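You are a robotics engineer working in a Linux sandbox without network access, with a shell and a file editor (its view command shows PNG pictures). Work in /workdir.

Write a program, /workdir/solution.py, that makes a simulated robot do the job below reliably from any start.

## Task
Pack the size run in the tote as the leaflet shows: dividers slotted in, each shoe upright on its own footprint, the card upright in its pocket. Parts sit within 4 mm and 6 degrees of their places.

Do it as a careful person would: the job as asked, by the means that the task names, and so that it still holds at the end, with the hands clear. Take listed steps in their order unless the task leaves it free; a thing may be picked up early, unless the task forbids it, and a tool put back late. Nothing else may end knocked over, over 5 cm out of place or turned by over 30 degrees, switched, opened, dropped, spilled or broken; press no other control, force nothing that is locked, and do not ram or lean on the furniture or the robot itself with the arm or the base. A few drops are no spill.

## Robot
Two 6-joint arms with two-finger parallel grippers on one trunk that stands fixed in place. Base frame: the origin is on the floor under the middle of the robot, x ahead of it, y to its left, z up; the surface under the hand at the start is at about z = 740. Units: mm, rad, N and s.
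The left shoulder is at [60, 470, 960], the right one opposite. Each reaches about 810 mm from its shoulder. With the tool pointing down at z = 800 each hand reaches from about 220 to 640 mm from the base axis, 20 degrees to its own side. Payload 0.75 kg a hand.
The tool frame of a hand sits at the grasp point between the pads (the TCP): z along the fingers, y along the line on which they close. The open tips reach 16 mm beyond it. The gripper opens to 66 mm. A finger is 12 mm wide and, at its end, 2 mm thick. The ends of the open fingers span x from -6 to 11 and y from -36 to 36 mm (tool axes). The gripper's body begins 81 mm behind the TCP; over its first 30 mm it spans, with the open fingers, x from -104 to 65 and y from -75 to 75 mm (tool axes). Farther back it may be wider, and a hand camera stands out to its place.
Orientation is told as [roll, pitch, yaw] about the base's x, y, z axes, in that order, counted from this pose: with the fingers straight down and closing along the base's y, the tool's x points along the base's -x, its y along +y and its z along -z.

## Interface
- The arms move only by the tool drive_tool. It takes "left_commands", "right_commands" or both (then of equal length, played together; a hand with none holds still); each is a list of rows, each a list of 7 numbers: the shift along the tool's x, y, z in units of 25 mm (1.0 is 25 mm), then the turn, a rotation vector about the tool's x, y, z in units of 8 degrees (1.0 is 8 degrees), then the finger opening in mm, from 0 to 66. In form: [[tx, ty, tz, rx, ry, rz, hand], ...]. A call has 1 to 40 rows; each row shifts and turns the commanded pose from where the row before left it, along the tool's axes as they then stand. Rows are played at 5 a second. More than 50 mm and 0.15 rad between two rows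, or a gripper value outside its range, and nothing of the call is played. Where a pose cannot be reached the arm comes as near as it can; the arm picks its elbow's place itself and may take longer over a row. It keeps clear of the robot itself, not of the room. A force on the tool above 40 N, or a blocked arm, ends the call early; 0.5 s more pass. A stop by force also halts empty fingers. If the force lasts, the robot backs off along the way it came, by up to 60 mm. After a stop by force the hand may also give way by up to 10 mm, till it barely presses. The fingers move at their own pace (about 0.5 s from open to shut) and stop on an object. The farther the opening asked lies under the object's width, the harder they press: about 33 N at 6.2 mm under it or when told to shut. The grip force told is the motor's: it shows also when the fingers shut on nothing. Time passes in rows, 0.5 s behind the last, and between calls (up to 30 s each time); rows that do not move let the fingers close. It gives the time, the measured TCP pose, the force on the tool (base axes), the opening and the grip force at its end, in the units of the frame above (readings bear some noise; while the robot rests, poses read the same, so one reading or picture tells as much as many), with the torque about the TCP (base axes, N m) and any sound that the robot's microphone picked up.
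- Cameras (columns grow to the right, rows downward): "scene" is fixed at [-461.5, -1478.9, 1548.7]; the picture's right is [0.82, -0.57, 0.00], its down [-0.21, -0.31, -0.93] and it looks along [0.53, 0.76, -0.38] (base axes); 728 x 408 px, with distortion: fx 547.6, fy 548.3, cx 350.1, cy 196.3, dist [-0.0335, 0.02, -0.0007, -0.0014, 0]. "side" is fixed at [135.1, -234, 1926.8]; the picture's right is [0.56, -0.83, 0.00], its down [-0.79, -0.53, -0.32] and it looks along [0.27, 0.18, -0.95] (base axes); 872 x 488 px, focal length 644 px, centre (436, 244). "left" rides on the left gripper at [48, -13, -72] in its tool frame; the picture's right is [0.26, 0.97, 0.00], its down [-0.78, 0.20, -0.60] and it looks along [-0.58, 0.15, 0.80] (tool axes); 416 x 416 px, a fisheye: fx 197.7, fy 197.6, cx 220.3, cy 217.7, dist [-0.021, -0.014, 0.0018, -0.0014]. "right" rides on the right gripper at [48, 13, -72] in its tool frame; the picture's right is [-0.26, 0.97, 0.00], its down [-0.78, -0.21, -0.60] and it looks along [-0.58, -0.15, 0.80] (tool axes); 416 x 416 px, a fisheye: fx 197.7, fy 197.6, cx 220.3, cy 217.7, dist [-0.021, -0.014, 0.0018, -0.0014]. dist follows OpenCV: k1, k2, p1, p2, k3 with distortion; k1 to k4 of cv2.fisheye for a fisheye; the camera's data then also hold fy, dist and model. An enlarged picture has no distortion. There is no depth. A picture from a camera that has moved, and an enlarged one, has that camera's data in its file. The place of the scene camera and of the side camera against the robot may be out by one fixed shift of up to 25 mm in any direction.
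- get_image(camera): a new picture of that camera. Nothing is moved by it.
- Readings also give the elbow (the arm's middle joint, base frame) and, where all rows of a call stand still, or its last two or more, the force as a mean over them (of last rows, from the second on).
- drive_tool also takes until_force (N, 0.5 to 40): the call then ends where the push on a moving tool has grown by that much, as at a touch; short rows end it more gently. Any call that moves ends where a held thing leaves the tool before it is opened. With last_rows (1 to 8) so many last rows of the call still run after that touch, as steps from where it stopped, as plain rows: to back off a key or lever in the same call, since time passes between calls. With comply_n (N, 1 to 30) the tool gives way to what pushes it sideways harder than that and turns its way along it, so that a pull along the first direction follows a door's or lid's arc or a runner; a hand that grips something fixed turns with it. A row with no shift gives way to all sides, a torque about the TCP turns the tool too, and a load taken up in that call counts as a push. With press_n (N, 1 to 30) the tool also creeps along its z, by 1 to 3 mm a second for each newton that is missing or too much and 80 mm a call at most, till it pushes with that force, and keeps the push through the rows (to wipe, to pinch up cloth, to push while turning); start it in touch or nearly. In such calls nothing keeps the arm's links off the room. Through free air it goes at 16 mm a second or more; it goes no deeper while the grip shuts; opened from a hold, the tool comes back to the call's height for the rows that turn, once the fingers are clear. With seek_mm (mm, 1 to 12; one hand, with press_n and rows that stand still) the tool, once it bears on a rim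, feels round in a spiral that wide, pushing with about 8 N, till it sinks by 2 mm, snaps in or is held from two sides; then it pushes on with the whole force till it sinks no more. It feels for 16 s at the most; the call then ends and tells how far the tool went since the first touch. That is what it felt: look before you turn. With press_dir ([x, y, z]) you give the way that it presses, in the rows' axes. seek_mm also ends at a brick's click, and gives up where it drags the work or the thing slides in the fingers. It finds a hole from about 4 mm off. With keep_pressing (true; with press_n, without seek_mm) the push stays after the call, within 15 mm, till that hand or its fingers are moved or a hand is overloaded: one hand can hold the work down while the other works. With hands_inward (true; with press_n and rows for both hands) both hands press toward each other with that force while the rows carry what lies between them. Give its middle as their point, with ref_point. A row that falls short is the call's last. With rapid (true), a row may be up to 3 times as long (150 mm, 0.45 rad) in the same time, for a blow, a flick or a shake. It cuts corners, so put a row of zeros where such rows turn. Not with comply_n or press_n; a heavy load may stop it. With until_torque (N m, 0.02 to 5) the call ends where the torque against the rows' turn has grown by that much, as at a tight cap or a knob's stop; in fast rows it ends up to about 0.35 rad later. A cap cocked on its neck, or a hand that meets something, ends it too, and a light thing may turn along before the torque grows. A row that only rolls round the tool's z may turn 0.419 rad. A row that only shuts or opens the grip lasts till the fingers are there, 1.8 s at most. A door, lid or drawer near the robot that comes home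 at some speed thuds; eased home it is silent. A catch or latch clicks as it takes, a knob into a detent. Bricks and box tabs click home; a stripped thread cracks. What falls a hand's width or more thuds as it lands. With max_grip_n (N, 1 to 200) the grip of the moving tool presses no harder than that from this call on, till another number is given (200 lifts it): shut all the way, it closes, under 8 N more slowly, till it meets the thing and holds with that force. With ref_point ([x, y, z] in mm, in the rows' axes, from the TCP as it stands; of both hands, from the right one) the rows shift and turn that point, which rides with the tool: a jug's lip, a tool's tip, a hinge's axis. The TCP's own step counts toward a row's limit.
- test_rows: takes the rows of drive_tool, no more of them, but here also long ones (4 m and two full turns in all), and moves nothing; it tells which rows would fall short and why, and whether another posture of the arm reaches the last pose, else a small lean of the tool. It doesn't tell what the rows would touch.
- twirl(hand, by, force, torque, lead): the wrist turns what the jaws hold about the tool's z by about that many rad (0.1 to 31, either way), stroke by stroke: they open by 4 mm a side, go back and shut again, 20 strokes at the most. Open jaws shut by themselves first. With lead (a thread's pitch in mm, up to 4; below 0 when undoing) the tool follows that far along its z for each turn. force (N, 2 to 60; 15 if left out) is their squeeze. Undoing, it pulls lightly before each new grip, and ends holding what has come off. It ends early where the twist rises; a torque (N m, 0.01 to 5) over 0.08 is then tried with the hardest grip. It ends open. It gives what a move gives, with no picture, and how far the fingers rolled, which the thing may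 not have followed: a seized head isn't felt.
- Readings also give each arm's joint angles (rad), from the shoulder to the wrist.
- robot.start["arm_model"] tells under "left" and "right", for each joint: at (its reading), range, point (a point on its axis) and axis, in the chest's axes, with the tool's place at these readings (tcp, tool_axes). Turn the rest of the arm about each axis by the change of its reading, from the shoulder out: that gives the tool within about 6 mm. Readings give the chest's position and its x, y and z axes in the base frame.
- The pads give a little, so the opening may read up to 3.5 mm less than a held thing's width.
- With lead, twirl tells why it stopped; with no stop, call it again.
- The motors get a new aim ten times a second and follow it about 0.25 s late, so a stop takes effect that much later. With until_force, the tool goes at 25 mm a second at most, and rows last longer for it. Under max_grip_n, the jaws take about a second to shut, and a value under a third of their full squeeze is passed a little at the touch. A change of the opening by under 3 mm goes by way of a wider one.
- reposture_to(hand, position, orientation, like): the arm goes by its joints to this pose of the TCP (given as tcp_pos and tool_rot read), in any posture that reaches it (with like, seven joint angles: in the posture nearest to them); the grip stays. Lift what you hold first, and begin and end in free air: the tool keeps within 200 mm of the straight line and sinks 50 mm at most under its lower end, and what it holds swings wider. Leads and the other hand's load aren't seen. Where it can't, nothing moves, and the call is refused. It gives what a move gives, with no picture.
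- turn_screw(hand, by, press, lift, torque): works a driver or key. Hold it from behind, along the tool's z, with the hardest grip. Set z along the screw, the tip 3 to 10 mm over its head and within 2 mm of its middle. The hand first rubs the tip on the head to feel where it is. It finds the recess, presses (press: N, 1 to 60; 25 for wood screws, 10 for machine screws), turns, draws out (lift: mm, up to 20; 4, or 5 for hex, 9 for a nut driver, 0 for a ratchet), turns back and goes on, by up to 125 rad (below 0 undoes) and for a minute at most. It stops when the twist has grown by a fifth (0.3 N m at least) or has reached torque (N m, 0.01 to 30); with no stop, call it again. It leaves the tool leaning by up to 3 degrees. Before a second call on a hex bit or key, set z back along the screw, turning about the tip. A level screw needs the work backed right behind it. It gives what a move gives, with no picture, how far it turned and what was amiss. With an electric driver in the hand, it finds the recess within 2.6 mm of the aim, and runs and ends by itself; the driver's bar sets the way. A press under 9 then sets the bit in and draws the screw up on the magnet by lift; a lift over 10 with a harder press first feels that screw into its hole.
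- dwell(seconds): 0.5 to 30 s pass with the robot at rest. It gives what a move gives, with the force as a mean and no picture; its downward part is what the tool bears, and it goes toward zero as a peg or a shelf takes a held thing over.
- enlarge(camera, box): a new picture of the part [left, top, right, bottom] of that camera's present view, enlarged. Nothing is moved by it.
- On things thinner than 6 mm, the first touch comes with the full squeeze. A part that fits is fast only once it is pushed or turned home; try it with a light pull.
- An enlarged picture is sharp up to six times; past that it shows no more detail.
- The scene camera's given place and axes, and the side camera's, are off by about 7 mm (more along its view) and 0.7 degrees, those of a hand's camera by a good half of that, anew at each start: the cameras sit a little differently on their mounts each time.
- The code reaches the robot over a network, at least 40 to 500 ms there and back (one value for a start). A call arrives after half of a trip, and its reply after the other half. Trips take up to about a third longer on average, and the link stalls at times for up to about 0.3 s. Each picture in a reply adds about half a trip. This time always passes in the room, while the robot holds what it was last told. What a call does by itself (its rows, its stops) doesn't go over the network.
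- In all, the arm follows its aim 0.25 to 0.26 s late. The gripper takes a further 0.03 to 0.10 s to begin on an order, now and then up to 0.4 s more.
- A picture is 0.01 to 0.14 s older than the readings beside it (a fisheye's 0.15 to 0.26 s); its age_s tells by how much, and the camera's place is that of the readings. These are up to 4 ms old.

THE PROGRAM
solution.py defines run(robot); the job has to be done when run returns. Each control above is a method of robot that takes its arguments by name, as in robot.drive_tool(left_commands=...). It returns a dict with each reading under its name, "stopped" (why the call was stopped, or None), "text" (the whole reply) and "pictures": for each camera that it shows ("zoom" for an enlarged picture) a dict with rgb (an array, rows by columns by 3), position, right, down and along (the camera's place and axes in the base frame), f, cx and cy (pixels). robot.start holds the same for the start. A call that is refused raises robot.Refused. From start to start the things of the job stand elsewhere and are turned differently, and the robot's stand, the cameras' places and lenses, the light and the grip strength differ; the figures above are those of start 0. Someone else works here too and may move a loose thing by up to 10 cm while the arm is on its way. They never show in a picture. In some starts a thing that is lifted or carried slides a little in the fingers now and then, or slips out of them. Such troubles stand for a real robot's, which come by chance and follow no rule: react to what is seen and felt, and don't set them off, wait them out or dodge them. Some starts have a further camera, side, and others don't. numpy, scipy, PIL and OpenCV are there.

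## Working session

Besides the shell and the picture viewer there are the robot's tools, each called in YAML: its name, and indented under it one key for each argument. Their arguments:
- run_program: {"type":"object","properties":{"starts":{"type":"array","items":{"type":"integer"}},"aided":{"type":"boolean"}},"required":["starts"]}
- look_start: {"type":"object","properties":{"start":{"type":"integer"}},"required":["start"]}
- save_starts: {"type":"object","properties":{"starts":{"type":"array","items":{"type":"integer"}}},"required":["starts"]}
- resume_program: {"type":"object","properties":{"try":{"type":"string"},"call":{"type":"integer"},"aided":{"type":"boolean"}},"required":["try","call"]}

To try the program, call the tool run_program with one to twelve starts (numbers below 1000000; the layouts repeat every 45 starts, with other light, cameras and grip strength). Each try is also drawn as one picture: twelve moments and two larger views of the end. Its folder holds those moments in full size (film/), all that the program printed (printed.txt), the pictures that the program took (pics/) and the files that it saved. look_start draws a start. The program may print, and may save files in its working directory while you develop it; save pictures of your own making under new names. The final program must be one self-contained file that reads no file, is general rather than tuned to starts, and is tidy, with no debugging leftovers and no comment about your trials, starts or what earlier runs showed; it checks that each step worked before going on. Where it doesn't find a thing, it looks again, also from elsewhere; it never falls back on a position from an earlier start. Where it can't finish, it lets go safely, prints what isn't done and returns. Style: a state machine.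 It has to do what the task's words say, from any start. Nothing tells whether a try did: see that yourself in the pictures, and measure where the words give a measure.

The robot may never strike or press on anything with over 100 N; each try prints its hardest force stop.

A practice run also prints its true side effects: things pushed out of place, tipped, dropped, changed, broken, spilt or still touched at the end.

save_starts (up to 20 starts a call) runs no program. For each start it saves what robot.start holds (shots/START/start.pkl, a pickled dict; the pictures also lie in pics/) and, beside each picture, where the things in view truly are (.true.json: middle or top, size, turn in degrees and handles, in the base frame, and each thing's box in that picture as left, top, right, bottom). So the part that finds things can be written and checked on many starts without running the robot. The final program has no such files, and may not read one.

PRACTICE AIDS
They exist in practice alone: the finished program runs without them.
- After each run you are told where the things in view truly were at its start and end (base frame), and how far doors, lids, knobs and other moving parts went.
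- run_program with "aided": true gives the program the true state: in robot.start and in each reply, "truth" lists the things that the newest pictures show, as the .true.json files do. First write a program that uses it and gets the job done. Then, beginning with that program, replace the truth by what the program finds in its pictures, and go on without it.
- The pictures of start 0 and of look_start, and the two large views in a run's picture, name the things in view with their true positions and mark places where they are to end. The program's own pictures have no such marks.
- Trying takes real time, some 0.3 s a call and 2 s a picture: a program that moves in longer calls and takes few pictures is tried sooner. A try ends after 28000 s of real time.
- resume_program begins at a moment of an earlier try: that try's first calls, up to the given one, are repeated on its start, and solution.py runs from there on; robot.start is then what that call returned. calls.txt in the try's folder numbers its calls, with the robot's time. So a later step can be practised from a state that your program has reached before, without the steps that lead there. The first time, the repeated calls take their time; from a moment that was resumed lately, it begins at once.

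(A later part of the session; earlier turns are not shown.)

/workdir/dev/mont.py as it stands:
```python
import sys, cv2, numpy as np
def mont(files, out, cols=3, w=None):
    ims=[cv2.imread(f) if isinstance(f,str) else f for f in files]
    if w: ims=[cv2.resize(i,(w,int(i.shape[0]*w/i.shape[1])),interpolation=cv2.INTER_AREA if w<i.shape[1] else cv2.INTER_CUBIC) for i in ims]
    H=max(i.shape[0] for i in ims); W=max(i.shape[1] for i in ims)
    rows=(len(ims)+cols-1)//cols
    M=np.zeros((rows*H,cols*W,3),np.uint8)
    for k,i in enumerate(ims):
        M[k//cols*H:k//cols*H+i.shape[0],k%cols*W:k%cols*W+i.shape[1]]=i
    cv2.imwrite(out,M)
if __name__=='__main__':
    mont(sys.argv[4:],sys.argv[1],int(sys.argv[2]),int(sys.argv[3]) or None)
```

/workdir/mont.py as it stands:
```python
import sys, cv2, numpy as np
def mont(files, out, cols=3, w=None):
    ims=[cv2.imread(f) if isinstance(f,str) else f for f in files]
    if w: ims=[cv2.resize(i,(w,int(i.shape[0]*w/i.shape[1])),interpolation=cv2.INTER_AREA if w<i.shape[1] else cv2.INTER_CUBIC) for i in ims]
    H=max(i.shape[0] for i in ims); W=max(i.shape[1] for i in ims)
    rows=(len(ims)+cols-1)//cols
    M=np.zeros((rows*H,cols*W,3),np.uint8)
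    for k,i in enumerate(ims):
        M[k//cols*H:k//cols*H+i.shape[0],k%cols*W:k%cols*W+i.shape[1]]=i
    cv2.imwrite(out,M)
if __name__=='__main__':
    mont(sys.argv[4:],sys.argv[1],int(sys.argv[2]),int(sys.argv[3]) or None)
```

```bash
cd /workdir && cat dev/src/50_arm.py
```

```text
# ---------------------------------------------------------------- an arm

UPPER_ARM, UPPER_BEND, FOREARM, WRIST = 305.85, 0.1959, 300.0, 199.8
REACH, SPARE = 603.0, 6.0                   # of the wrist from the shoulder; what plans leave for corrections
JOINT_LIMITS = np.array([(-2.9, -1.7, 0.3, -2.9, 0.25, -2.95), (2.9, 1.15, 2.95, 2.9, 2.1, 2.95)])
OPEN = 66.0
UP = np.array([0.0, 0.0, 1.0])
FINGERTIPS = shift(-3, 0, -12)              # the tool, from the point where the pads meet a thing


def links(joints):
    """The poses of the elbow, the wrist and the tool, from the shoulder."""
    elbow = turn_z(joints[0]) @ turn_y(joints[1] + UPPER_BEND) @ shift(z=UPPER_ARM) @ turn_y(joints[2] - UPPER_BEND)
    wrist = elbow @ shift(z=FOREARM) @ turn_z(joints[3]) @ turn_y(joints[4])
    return elbow, wrist, wrist @ turn_z(joints[5]) @ shift(z=WRIST)


def joints_for(tools):
    """The joint angles that bring the tool nearest to poses from the shoulder, and what reach it lacks."""
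    x, y, z = np.moveaxis(tools[..., :3, 3] - WRIST * tools[..., :3, 2], -1, 0)
    distance = np.sqrt(x * x + y * y + z * z)
    bend = np.arccos((np.clip(distance, 50, REACH) ** 2 - UPPER_ARM ** 2 - FOREARM ** 2) / (2 * UPPER_ARM * FOREARM))
    waist = np.arctan2(y, x)
    upper = np.arccos(z / distance) - np.arctan2(FOREARM * np.sin(bend), UPPER_ARM + FOREARM * np.cos(bend))
    c, s, cf, sf = (f(angle)[..., None] for angle in (waist, upper + bend) for f in (np.cos, np.sin))
    x, y, z = np.moveaxis(tools[..., :3, :3], -2, 0)
    x, y = c * x + s * y, c * y - s * x
    x, z = cf * x - sf * z, sf * x + cf * z
    joints = [waist, upper - UPPER_BEND, bend + UPPER_BEND, np.arctan2(y[..., 2], x[..., 2]),
              np.arccos(np.clip(z[..., 2], -1, 1)), np.arctan2(z[..., 1], -z[..., 0])]
    return np.stack(joints, -1), distance - REACH


def aim_for(joints, senses):
    """The command at which the soft joints, turning in these senses, come to rest at these angles."""
    lever = np.hypot(*links(joints)[1][:2, 3]) / 1000
    sag, friction = np.array([(0, 2.2 * lever, 0.55, 0, 0, 0), (0.06, 1.7 * lever, 0.48, 0.2, 0.2, 0.13)]) * DEG
    return joints - sag + senses * friction


def steps_between(path):
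    """The shift and turn, in the tool's axes, from each set of joint angles to the next."""
    poses = [links(joints)[2] for joints in path]
    return np.array([to_vector(inverse(a) @ b) for a, b in zip(poses, poses[1:])])


def camera_pose(picture):
    axes = np.array([picture["right"], picture["down"], picture["along"]]).T
    return frame(Rotation.from_matrix(axes).as_matrix(), picture["position"])


class Arm:
    """One arm with its camera. Its joints and poses are the true ones, as far as it is calibrated."""

    # How far the shoulder, the joints' zeros and the camera's mount may be from where they are told.
    DOUBT = np.r_[spread((60, 60, 20), (1, 1, 10)), np.full(6, 3 * DEG), spread(6, 0.7)]

    def __init__(self, robot, side, pair, floor):
        self.robot, self.side, self.sign = robot, side, 1 if side == "left" else -1
        self.pair = pair
        self.told_shoulder = shift(60, 470 * self.sign, 960)
        self.rough_shoulder = floor @ self.told_shoulder
        self.errors, self.sightings = np.zeros(18), []
        self.note(robot.start)
        self.aim, self.senses, self.opening = self.readings, np.ones(6), OPEN
        picture = robot.start["pictures"][side]
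        self.told_mount = inverse(self.told_shoulder @ links(self.readings)[2]) @ camera_pose(picture)
        self.lens = View(picture, np.eye(4), 1)
        self.balances = []
        self.load = self.hold = None

    # where it is

    def note(self, reply):
        turned = [self.sign * -1, 1, 1, self.sign * -1, 1, self.sign * -1]
        self.readings = np.array(reply[self.side + "_joint angles"])[[0, 1, 3, 4, 5, 6]] * turned
        self.gap, self.force = reply[self.side + "_finger_gap"], np.array(reply[self.side + "_ft_force"])

    @property
    def shoulder(self):
        return self.rough_shoulder @ from_vector(self.errors[:6])

    @property
    def joints(self):
        return self.readings + self.errors[6:12]

    @property
    def mount(self):
        return self.told_mount @ from_vector(self.errors[12:])

    @property
    def tool(self):
        return self.shoulder @ links(self.joints)[2]

    def nearest(self, tool):
        return joints_for(inverse(self.shoulder) @ tool)[0]

    def allows(self, joints):
        readings = joints - self.errors[6:12]
        return ((readings > JOINT_LIMITS[0]) & (readings < JOINT_LIMITS[1])).all(-1)

    def reaches(self, tools):
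        joints, lack = joints_for(inverse(self.shoulder) @ tools)
        return (lack < -SPARE) & self.allows(joints)

    def limbs(self, joints=None, gap=None):
        """The arm as bodies, the two fingers first."""
        joints, gap = self.joints if joints is None else joints, self.gap if gap is None else gap
        shoulder = self.shoulder
        elbow, _, tool = (shoulder @ pose for pose in links(joints))
        return [Body(FINGER, tool @ shift(y=gap / 2)), Body(OTHER_FINGER, tool @ shift(y=-gap / 2)),
                Body(PALM, tool), Body(FOREARM_MESH, elbow),
                Body(UPPER_ARM_MESH, shoulder @ turn_z(joints[0]) @ turn_y(joints[1]))]

    def carried(self, joints=None):
        """What the hand holds, as a list of bodies."""
        tool = self.shoulder @ links(self.joints if joints is None else joints)[2]
        return [Body(self.load.mesh, tool @ self.hold)] if self.load else []

    def calibrate(self):
        """Fits the errors to the sightings of the tote; returns by how many sigmas each is missed."""
        def misses(errors):
            shoulder, mount = self.rough_shoulder @ from_vector(errors[:6]), self.told_mount @ from_vector(errors[12:])
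            return np.concatenate([
                weight @ to_vector(inverse(camera) @ shoulder @ links(readings + errors[6:12])[2] @ mount)
                for readings, camera, weight in self.sightings] + [errors / self.DOUBT])

        result = least_squares(misses, self.errors, x_scale=self.DOUBT, max_nfev=4)
        self.errors = result.x
        return np.linalg.norm(result.fun[:-18].reshape(-1, 6), axis=1)

    # moving

    def take_command(self):
        """Commands the pose that was read at the start, so that the aim is known from here on."""
        position, orientation, like = (list(self.robot.start[f"{self.side}_{name}"])
                                       for name in ("tcp_pos", "tool_rot", "joint angles"))
        with contextlib.suppress(self.robot.Refused):
            self.note(self.robot.reposture_to(hand=self.side, position=position, orientation=orientation, like=like))

    def follow(self, path, opening=None, pace=40, rest=0):
        """Goes through these joint angles, by pace mm a row at most. Returns why it stopped, or None."""
        self.opening = self.opening if opening is None else opening
        aims, joints = [self.aim], self.joints
        offset = self.aim - aim_for(joints, self.senses)
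        for goal in path:
            change = (goal - joints) * self.senses
            self.senses = np.where(change < -0.1 * DEG, -self.senses, self.senses)
            joints = np.where((change < -0.1 * DEG) | (change > 0), goal, joints)
            aim = aim_for(joints, self.senses) + offset
            steps = steps_between(np.linspace(aims[-1], aim, 9)).reshape(-1, 2, 3)
            count = int(8 * (np.linalg.norm(steps, axis=2) / (pace, pace / 330)).max()) + 1
            aims += list(np.linspace(aims[-1], aim, count + 1)[1:])
        aims += aims[-1:] * rest
        for first in range(0, len(aims) - 1, 40):
            batch = aims[first:first + 41]
            rows = [row + [float(self.opening)] for row in (steps_between(batch) / spread(25, 8)).tolist()]
            reply = self.robot.drive_tool(**{self.side + "_commands": rows})
            for arm in self.pair:
                arm.note(reply)
            self.aim = self.readings if reply["stopped"] or "the commanded pose" in reply["text"] else batch[-1]
            if reply["stopped"]:
                return reply["stopped"]
        return None

    def slide(self, *tools, **options):
        """Goes from pose to pose in straight lines."""
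        path = []
        for start, end in zip((self.tool,) + tools, tools):
            step = to_vector(inverse(start) @ end)
            count = int(np.linalg.norm(step / spread(12, 6))) + 1
            path += [self.nearest(start @ from_vector(step * part / count)) for part in range(1, count + 1)]
        return self.follow(path, **options)

    def grip(self, opening):
        self.follow([], min(opening, OPEN), rest=2)

    @property
    def foot(self):
        """The ends of the load's underside, or else the fingertips, in the tool's axes."""
        if self.load:
            return apply(self.hold, [(self.load.half, 0, 0), (-self.load.half, 0, 0)])
        return apply(inverse(FINGERTIPS), [(0, 25, 0), (0, -25, 0)])

    def stray(self, tool):
        """How far the foot is aside from where this pose would put it."""
        return np.linalg.norm((apply(self.tool, self.foot) - apply(tool, self.foot))[:, :2], axis=1).max()

    def eased(self, tool):
        """The pose, leaned a little about the foot so that the big, sticky joints need not go sideways."""
        pivot = apply(tool, self.foot).mean(0)
        wrist, wanted = (apply(pose, (0, 0, -WRIST)) for pose in (self.tool, tool))
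        turn = np.clip(np.cross(UP, wrist - wanted) / (wanted[2] - pivot[2]), -DEG, DEG)
        return from_vector(np.r_[pivot, turn]) @ shift(*-pivot) @ tool

    def settle(self, tool, tolerance):
        """Brings the foot within the tolerance over or under where this pose would put it."""
        for _ in range(4):
            LOG('    settle', round(self.stray(tool), 1), round(self.tool[2, 3] - tool[2, 3], 1))
            if self.stray(tool) < tolerance:
                return
            self.slide(self.eased(shift(z=self.tool[2, 3] - tool[2, 3]) @ tool))

    def lower(self, tool, step=8.0):
        """Goes down to the pose in steps unless it meets something; returns by how much it stayed above it."""
        for _ in range(30):
            above = self.tool[2, 3] - tool[2, 3]
            if above < 1.2:
                break
            height = above - above / np.ceil(above / step)
            stopped = self.slide(self.eased(shift(z=height) @ tool))
            lag = self.tool[2, 3] - tool[2, 3] - height
            LOG('    lower', round(height), 'stray', round(self.stray(tool), 1), 'lag', round(lag, 1), self.force, self.gap)
            if stopped or (lag > 1.5 and self.force[2] > 11):
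                break
        return self.tool[2, 3] - tool[2, 3]

    def rise(self, height):
        """Goes straight up till the hand and its load are at least this high."""
        for _ in range(3):
            lack = height - min(body.points[:, 2].min() for body in self.limbs()[:3] + self.carried())
            if lack > 0:
                self.slide(shift(z=lack + 5) @ self.tool, pace=20)

    # looking

    def look(self, points=None):
        """A view from the hand's camera, enlarged to these points if that gains anything."""
        pose = self.tool @ self.mount
        region = None
        if points is not None:
            pixels = self.lens.pixels(apply(inverse(pose), points))
            middle, half = (pixels.min(0) + pixels.max(0)) / 2, np.ptp(pixels, axis=0).max() / 2 + 6
            if np.linalg.norm(np.abs(middle - self.lens.centre) + half) < 0.95 * self.lens.f:
                region = np.r_[middle - half, middle + half].round().tolist()
        if region:
            picture = self.robot.enlarge(camera=self.side, box=region)["pictures"]["zoom"]
        else:
            picture = self.robot.get_image(camera=self.side)["pictures"][self.side]
        return View(picture, pose, np.median(self.balances, 0) if self.balances else grey_balance(picture["rgb"]))
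```

```bash
cd /workdir && cat dev/src/60_bench.py
```

```text
# ---------------------------------------------------------------- the bench: room to move, and looking

DOWN = np.diag([-1.0, 1.0, -1.0, 1.0])      # the tool, pointing down and closing along y
CRUISE = 88.0                               # over all that stands on the table
LEAFLET = box(245, 480, -280, 170, 0, 280, ANY)
BACK_WALL = box(430, 600, -1000, 1000, 0, 900, ANY)
TRUNK = box(-300, 125, -1250, 310, -220, -120, ANY)     # from the left shoulder
SIGHT = unit(np.array([0.0, -0.3, 1.0]))    # the middle of what the fingers leave free of a picture
ATTITUDES = np.array([turn_z(yaw * DEG) @ turn_y(pitch * DEG) @ turn_x(roll * DEG) @ DOWN
                      for yaw in range(0, 360, 15) for pitch in (-40, -25, -10, 5, 20) for roll in (-25, 0, 25)])


class Trouble(Exception):
    """A step did not work."""


class Relief:
    """The height of the bodies over each spot of the table, widened by a margin."""

    PITCH, CORNER = 2.0, np.array([-700.0, -1000.0])

    def __init__(self, bodies, margin):
        self.heights = np.zeros((1000, 650), np.float32)
        triangles = np.vstack([body.points[body.mesh.faces] for body in bodies])
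        triangles = triangles[np.argsort(triangles[:, :, 2].max(1))]
        for corners, top in zip(self.cells(triangles), triangles[:, :, 2].max(1)):
            cv2.fillConvexPoly(self.heights, corners, float(top))
        width = 2 * round(margin / self.PITCH) + 1
        self.heights = cv2.dilate(self.heights, cv2.getStructuringElement(cv2.MORPH_ELLIPSE, (width, width)))

    def cells(self, points):
        return np.rint((points[..., :2] - self.CORNER) / self.PITCH).astype(np.int32)

    def under(self, points):
        cells = np.clip(self.cells(points), 0, (649, 999))
        return self.heights[cells[..., 1], cells[..., 0]]

    def clearance(self, points):
        return (points[..., 2] - self.under(points)).min(-1)


class Bench:
    """The arms and the things, in the frame of the tote as it was first seen; the table is at z = 0."""

    def __init__(self, robot):
        self.robot = robot
        self.arms = []
        self.arms += [Arm(robot, side, self.arms, shift(-470, 0, -TABLE)) for side in ("left", "right")]
        self.tote = Body(TOTE, np.eye(4))
        self.things = [self.tote]

    def other(self, arm):
        return self.arms[arm is self.arms[0]]

    def standing(self, *but):
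        """The things whose place is known and that no hand holds."""
        but = but + tuple(arm.load for arm in self.arms)
        return [thing for thing in self.things if thing.pose is not None and thing not in but]

    def in_tote(self, pose):
        return (np.abs((inverse(self.tote.pose) @ pose)[:2, 3]) < (HALF_LENGTH + 8, HALF_WIDTH)).all()

    def surroundings(self):
        return [Body(LEAFLET, np.eye(4)), Body(BACK_WALL, np.eye(4)), Body(TRUNK, self.arms[0].shoulder)]

    def airspace(self, arm, drops):
        """A test of whether the arm and its load are clear of everything at given joint angles.

        The other arm counts where it is when it has gone down by each of the drops.
        """
        relief, other = Relief(self.standing() + self.surroundings(), 10), self.other(arm)
        points = cloud(other.limbs() + other.carried(), 15)
        neighbour = cKDTree(np.vstack([points - UP * drop for drop in drops]))

        def free(joints):
            points = cloud(arm.limbs(joints, OPEN)[:4] + arm.carried(joints), 15)
            return (arm.allows(joints) and points[:, 2].min() > CRUISE - 6 and relief.clearance(points) > 5
                    and neighbour.query(points, distance_upper_bound=22)[0].min() > 22)
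        return free

    def route(self, arm, goal, free):
        """Joint angles that lead through free air to the goal, or None."""
        def leg(a, b):
            return all(free(joints) for joints in np.linspace(a, b, int(np.abs(b - a).sum() / 0.12) + 3)[1:-1])

        start = arm.joints
        if leg(start, goal):
            return [goal]
        for rise, fold in itertools.product((0.12, 0.3, 0.55), (0, 0.3, 0.6)):
            tuck = np.array([0, -rise - 0.6 * fold, fold, 0, rise - 0.4 * fold, 0])
            for via in ([(start + goal) / 2 + tuck], [start + tuck, goal + tuck]):
                path = [start] + via + [goal]
                if all(map(free, via)) and all(map(leg, path, path[1:])):
                    return path[1:]
        return None

    def travel(self, arm, goals, opening=None, drops=(0,)):
        """Takes the arm to the first of these joint angles to which the way is free; returns its index."""
        free, tries = self.airspace(arm, drops), 0
        for index, goal in enumerate(goals):
            if tries < 8 and free(goal):
                path, tries = self.route(arm, goal, free), tries + 1
                if path:
                    if arm.follow(path, opening, pace=30 if arm.load else 47, rest=1):
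                        raise Trouble(f"the {arm.side} arm was stopped on its way")
                    return index
        raise Trouble(f"the {arm.side} arm finds no free way")

    def park(self, arm):
        """Draws the arm back, out of the other arm's way."""
        if arm.sign * (arm.shoulder[1, 3] - arm.tool[1, 3]) > 130:
            self.travel(arm, [np.array([waist * arm.sign, -0.2, 1.9, 0, 1.4, arm.joints[5] * 0.7])
                              for waist in (-0.1, 0.3, 0.7)])

    def viewpoints(self, arm, target, distances):
        """Joint angles from which the arm's camera sees the target, and the directions to the camera."""
        tools = np.repeat(ATTITUDES, len(distances), 0)
        cameras = tools @ arm.mount
        directions = -cameras[:, :3, :3] @ SIGHT
        tools[:, :3, 3] = target + directions * np.tile(distances, len(ATTITUDES))[:, None] - cameras[:, :3, 3]
        good = arm.reaches(tools) & (tools[:, 2, 3] > CRUISE + 25)
        return arm.nearest(tools[good]), directions[good]

    def face(self, arm, target, direction, distances):
        """Moves the arm so that it looks at the target, as nearly from this direction as it can."""
        joints, directions = self.viewpoints(arm, target, distances)
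        cost = np.linalg.norm(directions - unit(direction), axis=1) + 0.04 * np.abs(joints - arm.joints).sum(1)
        self.travel(arm, joints[np.argsort(cost)], OPEN, (0, 45, 90) if self.other(arm).load else (0,))

    def look(self, arm, points=None):
        view = arm.look(points)
        view.covers = arm.limbs()[:2] + self.other(arm).limbs()
        return view

    def anchor(self, view, others):
        """Corrects the view's pose by what it shows of the tote."""
        fit = Fit([view], [self.tote], others, spread(1.5, 0.25), (4, 2, 1.2), view.pose)
        LOG('    anchor', round(fit.quality, 2), fit.matched, fit.vector / spread(1, 1))
        if fit.quality > 0.5:
            view.pose = inverse(fit.motion) @ view.pose
            view.covers = moved(view.covers, inverse(fit.motion) @ view.covers[0].pose)

    # calibration

    def sight_tote(self, arm, width, turns):
        """Finds the tote within width of where it is expected, and learns from that about the arm."""
        view = self.look(arm)
        poses = search([view], [self.tote], [], [turn_z(turn * DEG) for turn in turns], width, 2, 2 * width // 16 + 1)
        fits = [Fit([view], [Body(TOTE, pose)], [], spread(20, 5), (14, 9, 5, 3, 2, 1.5)) for pose in poses]
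        fit = max(fits, key=lambda fit: fit.quality)
        LOG('sight', arm.side, round(fit.quality, 2), fit.matched, to_vector(fit.pose) / spread(1, 1), view=view, bodies=[Body(TOTE, fit.pose)])
        if fit.quality < 0.5 or fit.matched < 100:
            return False
        if not arm.sightings:
            arm.rough_shoulder = inverse(shift(*fit.pose[:2, 3]) @ turn_z(heading(fit.pose))) @ arm.rough_shoulder
        view.pose = inverse(fit.pose) @ view.pose
        fit = Fit([view], [self.tote], [], spread(20, 5), (1.5,), view.pose)
        doubt = np.linalg.inv(fit.information + fit.prior) + np.diag(spread(0.4, 0.08) ** 2)
        arm.sightings.append((arm.readings, inverse(fit.motion) @ view.pose, np.linalg.cholesky(np.linalg.inv(doubt)).T))
        arm.balances.append(view.floor_balance(self.tote))
        misses = arm.calibrate()
        LOG('  misses', misses, arm.errors / np.r_[spread(1, 1), [DEG] * 6, spread(1, 1)], arm.balances[-1]) if len(misses) > 9 else None
        return True

    def calibrate(self, arm):
        """Looks at the tote in very different postures and fits the arm's errors to what it sees."""
        self.park(self.other(arm))
        for x, y in ((0, 0), (-60, 100), (-60, -100), (60, 0)):
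            self.face(arm, np.array([x, y, 0]), np.array([-0.4, 0.4 * arm.sign, 1]), [430])
            if self.sight_tote(arm, 240, range(-24, 25, 8)):
                break
        else:
            raise Trouble("the tote is not to be found")
        joints, directions = self.viewpoints(arm, np.array([-20, 20 * arm.sign, 0]), [250, 350, 450])
        joints = joints[directions[:, 2] > 0.62]
        for _ in range(16):
            if len(arm.sightings) == 10:
                return
            seen = np.array([sighting[0] for sighting in arm.sightings] + [arm.readings])
            novelty = np.linalg.norm((joints[:, None] - seen) * (3, 2, 2, 1.5, 1.5, 0.7), axis=2).min(1)
            self.travel(arm, joints[np.argsort(-novelty)])
            self.sight_tote(arm, *((64, (-6, 0, 6)) if len(arm.sightings) < 4 else (0, (0,))))
        raise Trouble(f"the {arm.side} camera does not see the tote well enough")
```

```bash
cd /workdir && cat dev/src/70_plan.py
```

```text
# ---------------------------------------------------------------- planning

BACK_OFF = shift(z=-55)                     # of a hand from a board that the other one holds
LEG_COST = 2.5                              # of one more regrasp, against the costs of awkward grasps


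def grasp_table(spots, pitches, rolls, flips):
    """Poses of the tool in a part's frame and their costs, cheapest first; each choice comes with its cost."""
    table = sorted((sum(cost for _, cost in choice), [value for value, _ in choice])
                   for choice in itertools.product(spots, pitches, rolls, flips))[:700]
    poses = [shift(*spot) @ turn_y(-pitch * DEG) @ turn_x(roll * DEG) @ DOWN @ turn_z(flip * DEG) @ FINGERTIPS
             for _, (spot, pitch, roll, flip) in table]
    return np.array(poses), np.array([cost for cost, _ in table])


@functools.lru_cache(maxsize=None)
def hand_cloud(gap):
    fingers = [Body(FINGER, shift(y=gap / 2)), Body(OTHER_FINGER, shift(y=-gap / 2))]
    tips = cloud(fingers, 3)
    return np.vstack([tips[tips[:, 2] > -25], cloud(fingers + [Body(PALM, np.eye(4))], 25)])


class Part(Body):
    """A thing to be packed. Its place is given in the tote; width is what the fingers close on."""

    def __init__(self, name, mesh, material, place, width):
        super().__init__(mesh)
        self.name, self.material, self.place, self.width = name, material, place, width
        self.half = mesh.points[:, 0].max()
        self.stand = None
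        self.packed, self.troubles = False, 0


class Board(Part):
    """A divider or the card; it fits either way round."""

    turns = (np.eye(4), turn_z(np.pi))

    def __init__(self, name, mesh, material, place, depth):
        super().__init__(name, mesh, material, place, np.ptp(mesh.points[:, 1]))
        offsets = [x for x in (0, 14, 26, 45, 70, 100) if x < self.half and (x or mesh is not LONG_DIVIDER)]
        self.grasps, self.costs = grasp_table(
            [((x, 0, BOARD_HEIGHT - depth), (x / 60) ** 2) for x in {*offsets, *(-x for x in offsets)}],
            [(pitch, (pitch / 40) ** 2) for pitch in range(-60, 61, 10)], [(0, 0)], [(0, 0), (180, 0)])

    def opening(self, in_tote):
        return 24.0


class Shoe(Part):
    turns = (np.eye(4),)

    def __init__(self, index):
        colour, scale = index // 2, SHOE_SCALES[index // 2]
        name = f"{('left', 'right')[index % 2]} {('pink', 'yellow', 'green', 'red')[colour]} shoe"
        super().__init__(name, SHOES[index], colour, cell(index) @ shift(-0.6), 48 * scale)
        self.grasps, self.costs = grasp_table(
            [((x * scale, 0, top * scale - depth), cost)
             for x, top, depth, cost in ((-20, 62, 13, 0), (-20, 62, 9, 0.6), (-33, 58, 9, 1.8))],
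            [(pitch, (pitch / (30 if pitch > 0 else 18)) ** 2) for pitch in range(-20, 56, 5)],
            [(roll, (roll / 7) ** 2) for roll in range(-12, 13, 4)], [(0, 0), (180, 0.45)])

    def opening(self, in_tote):
        return self.width + 8 if in_tote else OPEN


class Leg:
    """One arm takes a part by a grasp and brings it to a goal; with a taker, to the other hand."""

    def __init__(self, arm, grasp, goal, taker=None):
        self.arm, self.grasp, self.goal, self.taker = arm, grasp, goal, taker


class Planner:
    """Finds the cheapest way for a part from where it is to its place, among these obstacles."""

    def __init__(self, bench, part, obstacles):
        self.bench, self.part, self.obstacles = bench, part, obstacles
        self.relief = Relief(obstacles + bench.surroundings(), 0)
        self.goals = [bench.tote.pose @ part.place @ turn for turn in part.turns]

    def reachable(self, poses):
        """Per arm, pose and grasp: whether the arm can hold the part there and lift it."""
        tools = np.array(poses)[:, None] @ self.part.grasps
        lifted = tools + shift(z=CRUISE + 4) - np.eye(4)
        return np.array([arm.reaches(tools) & arm.reaches(lifted) for arm in self.bench.arms])

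    def roomy(self, pose):
        """Per grasp: whether there is room for the hand with the part at this pose."""
        inside = self.bench.in_tote(pose)
        points = hand_cloud(self.part.width if inside else self.part.opening(False) + 4)
        tools = pose @ self.part.grasps
        return self.relief.clearance(points @ tools[:, :3, :3].transpose(0, 2, 1) + tools[:, None, :3, 3]) > 0

    def free_spots(self):
        """Poses on the table and in empty cells at which a shoe can be put down for a regrasp."""
        tote, relief = self.bench.tote.pose, Relief(self.obstacles, 14)
        table = [tote @ shift(x, y * side) @ turn_z(yaw * DEG) for x in range(-135, 130, 35)
                 for y in (215, 235, 260, 310, 370) for side in (1, -1) for yaw in range(0, 360, 30)]
        table = [pose for pose in table if not relief.under(apply(pose, self.part.mesh.points)).any()]
        cells = [tote @ cell(index) for index in range(8)]
        return table + [pose for pose in cells if self.relief.under(apply(pose, SHOES[0].points)).max() < 2 * FLOOR]

    def by_relays(self, spots, ends=None):
        """The cost and the legs of the best way via these spots; ends are other goals, each with its cost."""
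        ends = [(goal, 0.0) for goal in self.goals] if ends is None else ends
        poses = [self.part.pose] + spots + [pose for pose, _ in ends]
        usable, checked = self.reachable(poses), set()
        while True:
            remaining = np.r_[np.full(1 + len(spots), np.inf), [cost for _, cost in ends]]
            for _ in range(3):
                onward = np.where(usable, remaining[:, None], np.inf)
                onward[:, 0] = np.inf
                total = np.where(usable, (onward.min(1) + self.part.costs + LEG_COST)[:, None], np.inf)
                remaining[:1 + len(spots)] = total.min((0, 2))[:1 + len(spots)]
            if remaining[0] == np.inf:
                return np.inf, []
            stops, legs = [0], []
            while stops[-1] <= len(spots):
                arm, grasp = divmod(total[:, stops[-1]].argmin(), len(self.part.costs))
                stops.append(onward[arm, :, grasp].argmin())
                legs.append(Leg(self.bench.arms[arm], self.part.grasps[grasp], poses[stops[-1]]))
            if checked.issuperset(stops):
                return remaining[0], legs
            for stop in set(stops) - checked:
                usable[:, stop] &= self.roomy(poses[stop])
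            checked.update(stops)

    def by_hand_over(self, limit):
        """The cost and the leg of the best way through the air from hand to hand, if it is under the limit."""
        part, arms = self.part, self.bench.arms
        poses = [part.pose] + self.goals
        usable = self.reachable(poses) & np.array([self.roomy(pose) for pose in poses])
        ways = sorted((part.costs[first] + part.costs[second] + 1.5 * LEG_COST, giver, first, second, goal)
                      for giver, first in np.argwhere(usable[:, 0])
                      for goal, second in np.argwhere(usable[1 - giver, 1:]))
        hand = hand_cloud(part.opening(False))
        tree = cKDTree(hand)
        for cost, giver, first, second, goal in itertools.takewhile(lambda way: way[0] < limit, ways):
            between = inverse(part.grasps[first]) @ part.grasps[second]
            if tree.query(apply(between, hand), distance_upper_bound=20)[0].min() > 20:
                taker = Leg(arms[1 - giver], part.grasps[second], self.goals[goal])
                meeting = self.meeting(arms[giver], part.grasps[first], taker)
                if meeting is not None:
                    return cost, [Leg(arms[giver], part.grasps[first], meeting, taker)]
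        return np.inf, []

    def meeting(self, giver, grasp, taker):
        """A pose in the air at which both hands can hold the part, or None."""
        middle = sum(arm.shoulder[:3, 3] for arm in self.bench.arms) / 2
        relief = Relief(self.obstacles + self.bench.surroundings(), 14)
        found = []
        for x, y, z, yaw in itertools.product((300, 380), (0, -70, 70), (130, 190), range(0, 360, 30)):
            pose = shift(middle[0] + x, middle[1] + y, z) @ turn_z(yaw * DEG)
            holds = [(giver, pose @ grasp), (taker.arm, pose @ taker.grasp)]
            if all(arm.reaches(np.array([tool, tool @ BACK_OFF])).all() for arm, tool in holds):
                joints = np.array([arm.nearest(tool) for arm, tool in holds])
                found.append((((joints - (0, 0, 1.5, 0, 1.2, 0)) ** 2 @ (1, 1, 1, 1, 1, 0.3)).sum(), pose, joints))
        for _, pose, joints in sorted(found, key=lambda entry: entry[0])[:12]:
            one, two = (cloud(arm.limbs(angles)[2:4], 15) for arm, angles in zip((giver, taker.arm), joints))
            if cKDTree(one).query(two)[0].min() > 24 and relief.clearance(np.vstack([one, two])) > 20:
                return pose
        return None

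    def best(self):
        cost, legs = self.by_relays([])
        if isinstance(self.part, Board):
            return min((cost, legs), self.by_hand_over(cost), key=lambda way: way[0])
        return (cost, legs) if cost < 2 * LEG_COST else self.by_relays(self.free_spots())
```

```bash
cd /workdir && cat dev/src/80_job.py; cat dev/dbg.py; cat dev/show.py
```

```text
# ---------------------------------------------------------------- the job

class Job:
    """The state machine. Each state is a method that returns the next one."""

    def __init__(self, robot):
        self.bench = Bench(robot)
        self.rack, self.card_stand = Body(RACK), Body(CARD_STAND)
        self.dividers = [Board(f"{name} long divider", LONG_DIVIDER, BROWN, shift(0, side * CELL_WIDTH, FLOOR), 18)
                         for name, side in (("right", -1), ("middle", 0), ("left", 1))]
        self.dividers.append(Board("cross divider", CROSS_DIVIDER, WHITE, shift(z=FLOOR) @ turn_z(-90 * DEG), 16))
        self.shoes = [Shoe(index) for index in range(8)]
        self.card = Board("card", SIZE_CARD, CARD, shift(-HALF_LENGTH - 1.8, 0, POCKET_FLOOR) @ turn_z(-90 * DEG), 6)
        self.parts = self.dividers + self.shoes + [self.card]
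        self.bench.things += [self.rack, self.card_stand] + self.parts
        self.part = self.leg = None

    def run(self):
        state = self.calibrate
        while state:
            LOG('==', state.__name__, self.part and self.part.name)
            state = state()

    # helpers

    def group(self, part):
        """The part, and its stand with all else that is on it."""
        if part.stand is None:
            return [part]
        return [part, part.stand] + [other for other in self.parts if other.stand is part.stand and other is not part]

    def settle_group(self, group, pose):
        for body, copy in zip(group, moved(group, pose)):
            body.pose = copy.pose

    def nearer_arm(self, pose):
        return min(self.bench.arms, key=lambda arm: np.linalg.norm(arm.shoulder[:3, 3] - pose[:3, 3]))

    def refit(self, part, view):
        group = self.group(part)
        others = self.bench.standing(*group)
        fit = refine([view], group, others, ON_TABLE, shift(*part.pose[:3, 3]))
        LOG('  refit', part.name, round(fit.quality, 2), fit.matched, fit.vector / spread(1, 1), view=view, bodies=moved(group, fit.pose), others=others)
        if fit.quality < 0.4:
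            raise Trouble(f"the {part.name} is not where it was")
        self.settle_group(group, fit.pose)
        return fit

    def view_from_above(self, part):
        arm = self.nearer_arm(part.pose)
        self.bench.park(self.bench.other(arm))
        self.bench.face(arm, part.points.mean(0), UP, [230, 280])
        return self.bench.look(arm, part.points)

    def measure_load(self, arm, sigma):
        bench, part = self.bench, arm.load
        held = arm.carried()
        others = bench.standing()
        around = np.vstack([held[0].points * (1, 1, 0) + (x, y, 0) for x, y in ((-40, -40), (40, 40), (-40, 40), (40, -40))] + [held[0].points])
        views = [bench.look(arm), bench.look(bench.other(arm), around)]
        for view in views:
            bench.anchor(view, others + held)
        fit = refine(views, held, others, sigma, frame(held[0].pose[:3, :3], (arm.tool @ inverse(FINGERTIPS))[:3, 3]))
        LOG('  load', part.name, round(fit.quality, 2), fit.matched, fit.vector / spread(1, 1), fit.sigma / spread(1, 1), TRUE(self, part, fit.pose), views=views, bodies=[Body(part.mesh, fit.pose), bench.tote], others=others)
        if fit.quality < 0.4:
            raise Trouble(f"the {part.name} is not in the hand")
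        arm.hold = inverse(arm.tool) @ fit.pose

    # states

    def calibrate(self):
        for arm in self.bench.arms:
            arm.take_command()
        for arm in self.bench.arms:
            self.bench.calibrate(arm)
        return self.survey

    def survey(self):
        bench, views = self.bench, []
        for arm in bench.arms[::-1]:
            for x, y in ((-70, 290), (70, 290), (70, 490), (-70, 490)):
                bench.face(arm, np.array([x, y * arm.sign, 0]), np.array([-0.15, 0, 1]), [340])
                views.append(bench.look(arm))
        LOG('survey', views=views)
        for stand, parts in ((self.rack, self.dividers), (self.card_stand, [self.card])):
            group = [Body(stand.mesh, np.eye(4))]
            group += [Body(part.mesh, shift(0, RACK_PITCH * (index - (len(parts) - 1) / 2), STAND_FLOOR))
                      for index, part in enumerate(parts)]
            fit = find(views, group, bench.standing(), BROWN, [np.eye(4)])
            for body, copy in zip([stand] + parts, moved(group, fit.pose)):
                body.pose, body.stand = copy.pose, stand
        for shoe in self.shoes:
            shoe.pose = find(views, [Body(shoe.mesh, np.eye(4))], bench.standing(), shoe.material, [np.eye(4)]).pose
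        return self.tell_feet

    def tell_feet(self):
        for pair in zip(self.shoes[::2], self.shoes[1::2]):
            votes = []
            for shoe, twin in (pair, pair[::-1]):
                view = self.view_from_above(shoe)
                self.refit(shoe, view)
                own, mirrored = (Fit([view], [Body(mesh, shoe.pose)], self.bench.standing(shoe), ON_TABLE, (1.5, 1))
                                 for mesh in (shoe.mesh, twin.mesh))
                votes.append(own.closeness - mirrored.closeness)
            LOG('feet', np.array(votes))
            if sum(votes) < 0:
                pair[0].pose, pair[1].pose = pair[1].pose, pair[0].pose
        return self.choose

    def choose(self):
        SAVE(self)
        self.part = next((part for part in self.parts if not part.packed), None)
        return self.plan if self.part else None

    def plan(self):
        cost, legs = Planner(self.bench, self.part, self.bench.standing(self.part)).best()
        LOG('plan', round(cost, 2), *[DESCRIBE(leg) for leg in legs])
        if not legs:
            raise Trouble(f"no way to bring the {self.part.name} to its place")
        self.leg = legs[0]
        return self.pick

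    def pick(self):
        bench, part, arm = self.bench, self.part, self.leg.arm
        bench.park(bench.other(arm))
        opening = part.opening(bench.in_tote(part.pose))
        tool = part.pose @ self.leg.grasp
        lift = CRUISE + 4 - apply(tool, hand_cloud(OPEN))[:, 2].min()
        bench.travel(arm, [arm.nearest(shift(z=lift + more) @ tool) for more in (35, 0, 70)], OPEN)
        self.refit(part, bench.look(arm))
        tool = part.pose @ self.leg.grasp
        arm.slide(shift(z=lift) @ tool, opening=opening)
        if arm.lower(tool, 10) > 4:
            raise Trouble(f"the fingers met something over the {part.name}")
        arm.settle(tool, 1.2)
        arm.grip(0)
        LOG('  gap', arm.gap, part.width)
        arm.load, arm.hold, part.stand = part, inverse(arm.tool) @ part.pose, None
        arm.rise(CRUISE)
        LOG('  gap', arm.gap)
        return self.hand_over if self.leg.taker else self.carry

    def hand_over(self):
        bench, part, giver, leg = self.bench, self.part, self.leg.arm, self.leg.taker
        bench.travel(giver, [giver.nearest(self.leg.goal @ inverse(giver.hold))])
        bench.face(leg.arm, giver.carried()[0].points.mean(0), np.array([-1, 0.3 * leg.arm.sign, 0.8]), [280, 340])
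        self.measure_load(giver, spread((3, 2, 3), (2, 4, 1.5)))
        tool = giver.tool @ giver.hold @ leg.grasp
        bench.travel(leg.arm, [leg.arm.nearest(tool @ BACK_OFF)], part.opening(False))
        leg.arm.slide(tool @ shift(z=-25))
        leg.arm.slide(tool)
        leg.arm.settle(tool, 1.0)
        leg.arm.grip(0)
        LOG('  gap', leg.arm.gap, giver.gap)
        leg.arm.load, leg.arm.hold = part, inverse(leg.arm.tool) @ giver.tool @ giver.hold
        giver.load = None
        giver.grip(part.opening(False))
        giver.slide(giver.tool @ BACK_OFF)
        bench.park(giver)
        self.leg = leg
        return self.carry

    def carry(self):
        bench, part, arm, goal = self.bench, self.part, self.leg.arm, self.leg.goal
        watcher = bench.other(arm)
        tool = shift(z=CRUISE + 4 - goal[2, 3]) @ goal @ inverse(arm.hold)
        bench.travel(arm, [arm.nearest(shift(z=more) @ tool) for more in (12, 30, 60)])
        arm.slide(tool)
        if part is self.card or part.mesh is CROSS_DIVIDER:
            direction = np.array([-1, 0.4 * watcher.sign, 1])
        else:
            direction = np.array([-0.1, watcher.sign, 0.9])
        bench.face(watcher, arm.carried()[0].points.mean(0) - 30 * UP, direction, [280, 340, 420])
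        self.measure_load(arm, spread((3, 2, 3), (3, 4, 2)))
        return self.pocket if part is self.card else self.slot if isinstance(part, Board) else self.set_down

    def slot(self):
        arm, part, goal = self.leg.arm, self.part, self.leg.goal

        def tool(along, height, slope=0.0):
            corner = shift(part.half)
            return goal @ shift(along, 0, height - FLOOR) @ corner @ turn_y(slope) @ inverse(corner) @ inverse(arm.hold)

        slope = 2 * DEG
        arm.slide(tool(-2, RIM + 12, slope))
        arm.lower(tool(-3, RIM + 5, slope))
        self.measure_load(arm, spread(1.5, 0.7))
        arm.settle(tool(-3, RIM + 5, slope), 1.5)
        arm.lower(tool(-3, RIM - 5, slope), 6)
        arm.slide(arm.eased(tool(0.5, RIM - 5, slope)))
        arm.slide(arm.eased(tool(0.5, RIM - 6)))
        LOG('  level', arm.force, TRUE(self, part, arm.tool @ arm.hold))
        arm.lower(tool(0, RIM - 18), 6)
        arm.lower(tool(0, FLOOR), 10)
        return self.release

    def pocket(self):
        arm, goal = self.leg.arm, self.leg.goal
        inward = self.bench.tote.pose[:3, 0]

        def tool(gap, height):
            return shift(*(UP * (height - POCKET_FLOOR) - inward * gap)) @ goal @ inverse(arm.hold)

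        arm.slide(tool(5, RIM + 8))
        self.measure_load(arm, spread(1.5, 0.7))
        arm.lower(tool(4, POCKET_TOP + 4))
        arm.settle(tool(0, POCKET_TOP + 4), 0.7)
        arm.lower(tool(-1, POCKET_TOP - 6))
        arm.lower(tool(0, POCKET_FLOOR + 1))
        return self.release

    def set_down(self):
        arm = self.leg.arm
        tool = self.leg.goal @ inverse(arm.hold)
        arm.lower(shift(z=5) @ tool, 10)
        arm.settle(tool, 1.0)
        arm.lower(tool)
        return self.release

    def release(self):
        arm, part = self.leg.arm, self.part
        part.pose, arm.load = arm.tool @ arm.hold, None
        arm.grip(part.width + 8)
        arm.rise(CRUISE + 30)
        arm.grip(OPEN)
        return self.check

    def check(self):
        bench, part, arm = self.bench, self.part, self.leg.arm
        part.pose = self.leg.goal
        views = [bench.look(arm), bench.look(bench.other(arm), np.vstack([part.points - 40, part.points + 40]))]
        for view in views:
            bench.anchor(view, bench.standing())
        fit = refine(views, [part], bench.standing(), spread(3, 2))
        LOG('  check', part.name, round(fit.quality, 2), fit.matched, fit.vector / spread(1, 1), fit.sigma / spread(1, 1), TRUE(self, part, fit.pose), views=views, bodies=[Body(part.mesh, fit.pose)], others=bench.standing(part))
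        part.pose = fit.pose
        part.packed = np.linalg.norm((bench.tote.pose @ part.place - self.leg.goal)[:3, 3]) < 5
        if fit.quality < 0.4 or np.abs(fit.vector / spread(6, 5)).max() > 1:
            raise Trouble("bad")
        return self.choose


def run(robot):
    Job(robot).run()
import sys,glob,pickle,time,os
sys.path.insert(0,'/workdir/dev')
for _f in sorted(glob.glob('/workdir/dev/src/*.py')): exec(compile(open(_f).read(),_f,'exec'))
from mont import mont
np.set_printoptions(precision=2,suppress=True,linewidth=200)
PAL=np.array([[255,120,190],[255,220,0],[0,200,90],[255,0,0],[140,80,20],[70,90,200],[255,200,255],[0,0,0],[255,255,255],[170,160,130],[90,90,90]],np.uint8)
def picpose(p): return frame(Rotation.from_matrix(np.array([p['right'],p['down'],p['along']]).T).as_matrix(),p['position'])
def overlay(view,bodies,others=(),k=2,reach=2,gamma=.8):
    im=cv2.resize((255*np.clip(view.rgb[...,::-1]/255,0,1)**gamma).astype(np.uint8),None,fx=k,fy=k,interpolation=cv2.INTER_CUBIC)
    for b in bodies:
        P,A,M,M2=view.outline(b,list(bodies)+[o for o in others if not any(o is x for x in bodies)])
        if not len(P): continue
        off,found=view.find_borders(P,A,M,M2,reach*max(1,round(view.f/200)))
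        for uv,o,f in zip(view.pixels(P),off,found):
            cv2.circle(im,tuple(np.rint(((uv+.5)*k-.5)*16).astype(int)),18,(0,0,255) if not f else (0,255,0) if abs(o)<.8*max(1,view.f/200)**.5 else (255,255,0),-1,cv2.LINE_AA,4)
    return im
def labels(view,k=2): return cv2.resize(PAL[view.shares.argmax(2)][...,::-1],None,fx=k,fy=k,interpolation=cv2.INTER_NEAREST)
def floor_gains(pic,pose,tote):
    v=View(pic,pose,[1,1,1]); P,A,M,M2=v.outline(tote,[]); off,found=v.find_borders(P,A,M,M2,3); k=found&(M<4)
    t=np.median(tint(v.colours((unit(P)+A*4/v.f)[None])[0])[k],0); d=np.exp((TINTS[BLUE]-t)*1.06); return np.array([d[0],1,d[1]])
def LOG(*a,**k): print(*a)
def rundir(r): return sorted(glob.glob(f'/workdir/runs/*{r}'))[-1] if isinstance(r,str) else sorted(glob.glob(f'/workdir/runs/*_start{r}'))[-1]
def unpk(l): return [Body(eval(n),p) for n,p in l if n]
def load(r,n):
    d=pickle.load(open(f'{rundir(r)}/v/{n}.pkl','rb')); V=[]
    for x in d['views']:
        v=View(x['picture'],x['pose'],x['gains']); v.covers=unpk(x['covers']); v.truth=x['truth']; v.picture=x['picture']; V.append(v)
    return V,unpk(d['bodies']),unpk(d['others']),d['text']
def grid(ims,cols,w=None,out='/workdir/tmp/a.png'):
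    w=w or ims[0].shape[1]; ims=[cv2.resize(i,(w,w),interpolation=cv2.INTER_AREA) for i in ims]; ims+=[ims[0]*0]*(-len(ims)%cols)
    cv2.imwrite(out,np.vstack([np.hstack(ims[i:i+cols]) for i in range(0,len(ims),cols)]))
import json
def layout(s):
    A=[json.load(open(f))['things'] for f in glob.glob(f'/workdir/shots/{s%45}/pics/*.true.json')]; out={}
    for n in {t['name'] for T in A for t in T}: out[n]=max([[t for t in T if t['name']==n] for T in A],key=len)
    return out
from dbg import *
# show.py run cols width n...
r=sys.argv[1]; r=int(r) if r.isdigit() else r; ims=[]
for n in sys.argv[4:]:
    V,B,O,t=load(r,n.rstrip('lr'))
    for v in V:
        im=labels(v) if n.endswith('l') else overlay(v,[] if n.endswith('r') else B,O); cv2.putText(im,n,(8,40),0,1.3,(255,255,255),3); ims.append(im)
grid(ims,int(sys.argv[2]),int(sys.argv[3]))
```

```bash
cd /workdir; ls runs; cat dev/resume.txt; grep -n 'plan [0-9]\|  check\|  load\|refit\|  gap\|level\|END\| ! ' runs/018_start4/log.txt | cut -c1-260 | tail -32
```

```text
002_start1
003_start11
004_start0
005_start1
005_start14
005_start4
005_start5
005_start7
005_start9
006_start14
006_start4
006_start5
007_start14
008_start11
008_start3
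009_start11
010_start0
011_start4
012_start4
013_start4
014_start4
015_start4
016_start0
016_start11
016_start4
017_start4
018_start4
017_start4 128
437:535 786s plan 3.5 [right at [-19.   0.  46.] pitch 30 roll 0 flip 0 -> [86. 40.  4.] 0 ] 
439:538 792s   refit right green shoe 0.77 134 [-1.43  1.53 -0.01  0.21 -0.09 -0.1 ] [v36]
447:546 801s   gap 45.4 45.312 
448:547 804s   gap 45.4 
452:552 812s   load right green shoe 0.82 298 [ 1.2  -0.4   0.48  0.24  0.24 -0.01] [0.08 0.07 0.09 0.17 0.1  0.11] est [ 88.   37.9 123. ] 0.0 0.3 true [ 88.5  38.  123. ] 0.0 0 [v37]
474:573 833s   check right green shoe 0.75 209 [-0.57 -0.58 -0.04  0.26  0.03 -0.26] [0.18 0.26 0.18 0.33 0.16 0.21] est [85.4 39.8 39.4] -0.3 0.3 true [85.5 39.  39. ] 0.0 0 [v38]
477:573 833s plan 2.98 [right at [-20.   0.  49.] pitch 5 roll 0 flip 1 -> [ 86. -40.   4.] 0 ] 
479:576 841s   refit left red shoe 0.93 151 [-0.19  0.74 -0.97  0.15  0.05  0.04] [v39]
486:583 849s   gap 48.7 48.0 
487:584 852s   gap 48.7 
491:589 863s   load left red shoe 0.78 314 [ 0.69 -0.96  0.72  1.68 -0.39 -0.62] [0.07 0.08 0.12 0.33 0.11 0.16] est [ 87.9 -41.8 128.1] -0.4 1.6 true [ 87.5 -42.  128. ] 0.0 0 [v40]
510:606 882s   check left red shoe 0.74 192 [0.45 0.01 0.91 0.52 0.27 0.73] [0.2  0.31 0.18 0.37 0.17 0.22] est [ 86.5 -40.8  42.4] 0.7 0.6 true [ 85.5 -42.   41. ] 1.0 0 [v41]
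513:606 882s plan 10.58 [left at [-20.   0.  49.] pitch 0 roll 0 flip 0 -> [-100.  260.    0.] 90 ] [right at [-20.   0.  49.] pitch 40 roll -8 flip 0 -> [-135. -215.    0.] 180 ] [right at [-20.   0.  49.] pitch 0 roll 0 flip 0 -> [  86. -122.    4.] 0 ] 
515:609 892s   refit right red shoe 0.85 153 [-0.5   0.36 -0.63  0.02  0.32 -0.09] [v42]
522:616 900s   gap 48.3 48.0 
523:617 903s   gap 48.3 
527:622 910s   load right red shoe 0.68 273 [-0.35  1.73 -0.61 -0.86 -0.41  0.06] [0.06 0.07 0.1  0.18 0.11 0.12] est [-101.2  260.4  127.7] 90.2 0.9 true [-99.5 260.  127. ] 90.0 1 [v43]
544:637 927s   check right red shoe 0.87 295 [-0.69 -0.56 -0.69 -0.56 -0.13 -0.06] [0.19 0.19 0.22 0.27 0.15 0.17] est [-99.8 259.2  36.8] 89.9 0.6 true [-98.5 259.   37. ] 90.0 0 [v44]
547:637 927s plan 5.2 [right at [-20.   0.  53.] pitch 40 roll -4 flip 0 -> [  86. -122.    4.] 0 ] 
549:640 934s   refit right red shoe 0.87 161 [-0.62 -0.33  0.48 -0.03 -0.05 -0.06] [v45]
557:648 943s   gap 48.1 48.0 
558:649 946s   gap 48.1 
562:654 958s   load right red shoe 0.72 336 [ 1.33 -1.22 -0.04  0.47  0.12 -0.83] [0.08 0.09 0.08 0.15 0.08 0.12] est [  87.3 -125.   128.6] -1.2 0.3 true [  87.5 -125.   129. ] 0.0 0 [v46]
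583:674 983s   check right red shoe 0.88 244 [-1.61  0.29  0.42 -0.37 -0.02  0.46] [0.19 0.25 0.16 0.31 0.13 0.18] est [  84.3 -121.    41.9] 0.5 0.4 true [  85.5 -122.    41. ] 0.0 0 [v47]
586:674 983s plan 2.5 [left at [ 0.  0. 54.] pitch 0 roll 0 flip 0 -> [-177.    0.   24.] -90 ] 
588:677 994s   refit card 0.68 76 [-0.48  0.1  -0.86 -0.06  0.95  0.17] [v48]
594:683 1001s   gap 0.2 1.8 
595:684 1003s   gap 0.2 
599:689 1016s   load card 0.7 104 [-0.73  2.3  -2.15 -0.1   0.22 -0.39] [0.15 0.1  0.15 0.09 0.27 0.22] est [-176.5   -0.   122.2] -90.6 0.1 true [-176.5   -1.   125. ] 89.0 0 [v49]
603:692 1019s   load card 0.86 108 [ 0.44 -0.54  1.82  0.16 -0.08 -0.16] [0.12 0.12 0.2  0.14 0.22 0.22] est [-184.1   -1.5  111.5] -89.9 0.5 true [-184.5   -2.   113. ] 90.0 0 [v50]
621:710 1037s   check card 0.86 86 [-0.34  0.98  4.19  0.16  0.08 -0.24] [0.34 0.11 0.19 0.13 0.4  0.14] est [-176.4    0.3   58.2] -90.2 0.2 true [-176.5   -1.    60. ] 90.0 0 [v51]
623:710 1037s END real 949 sim 734 cpu 46 
```

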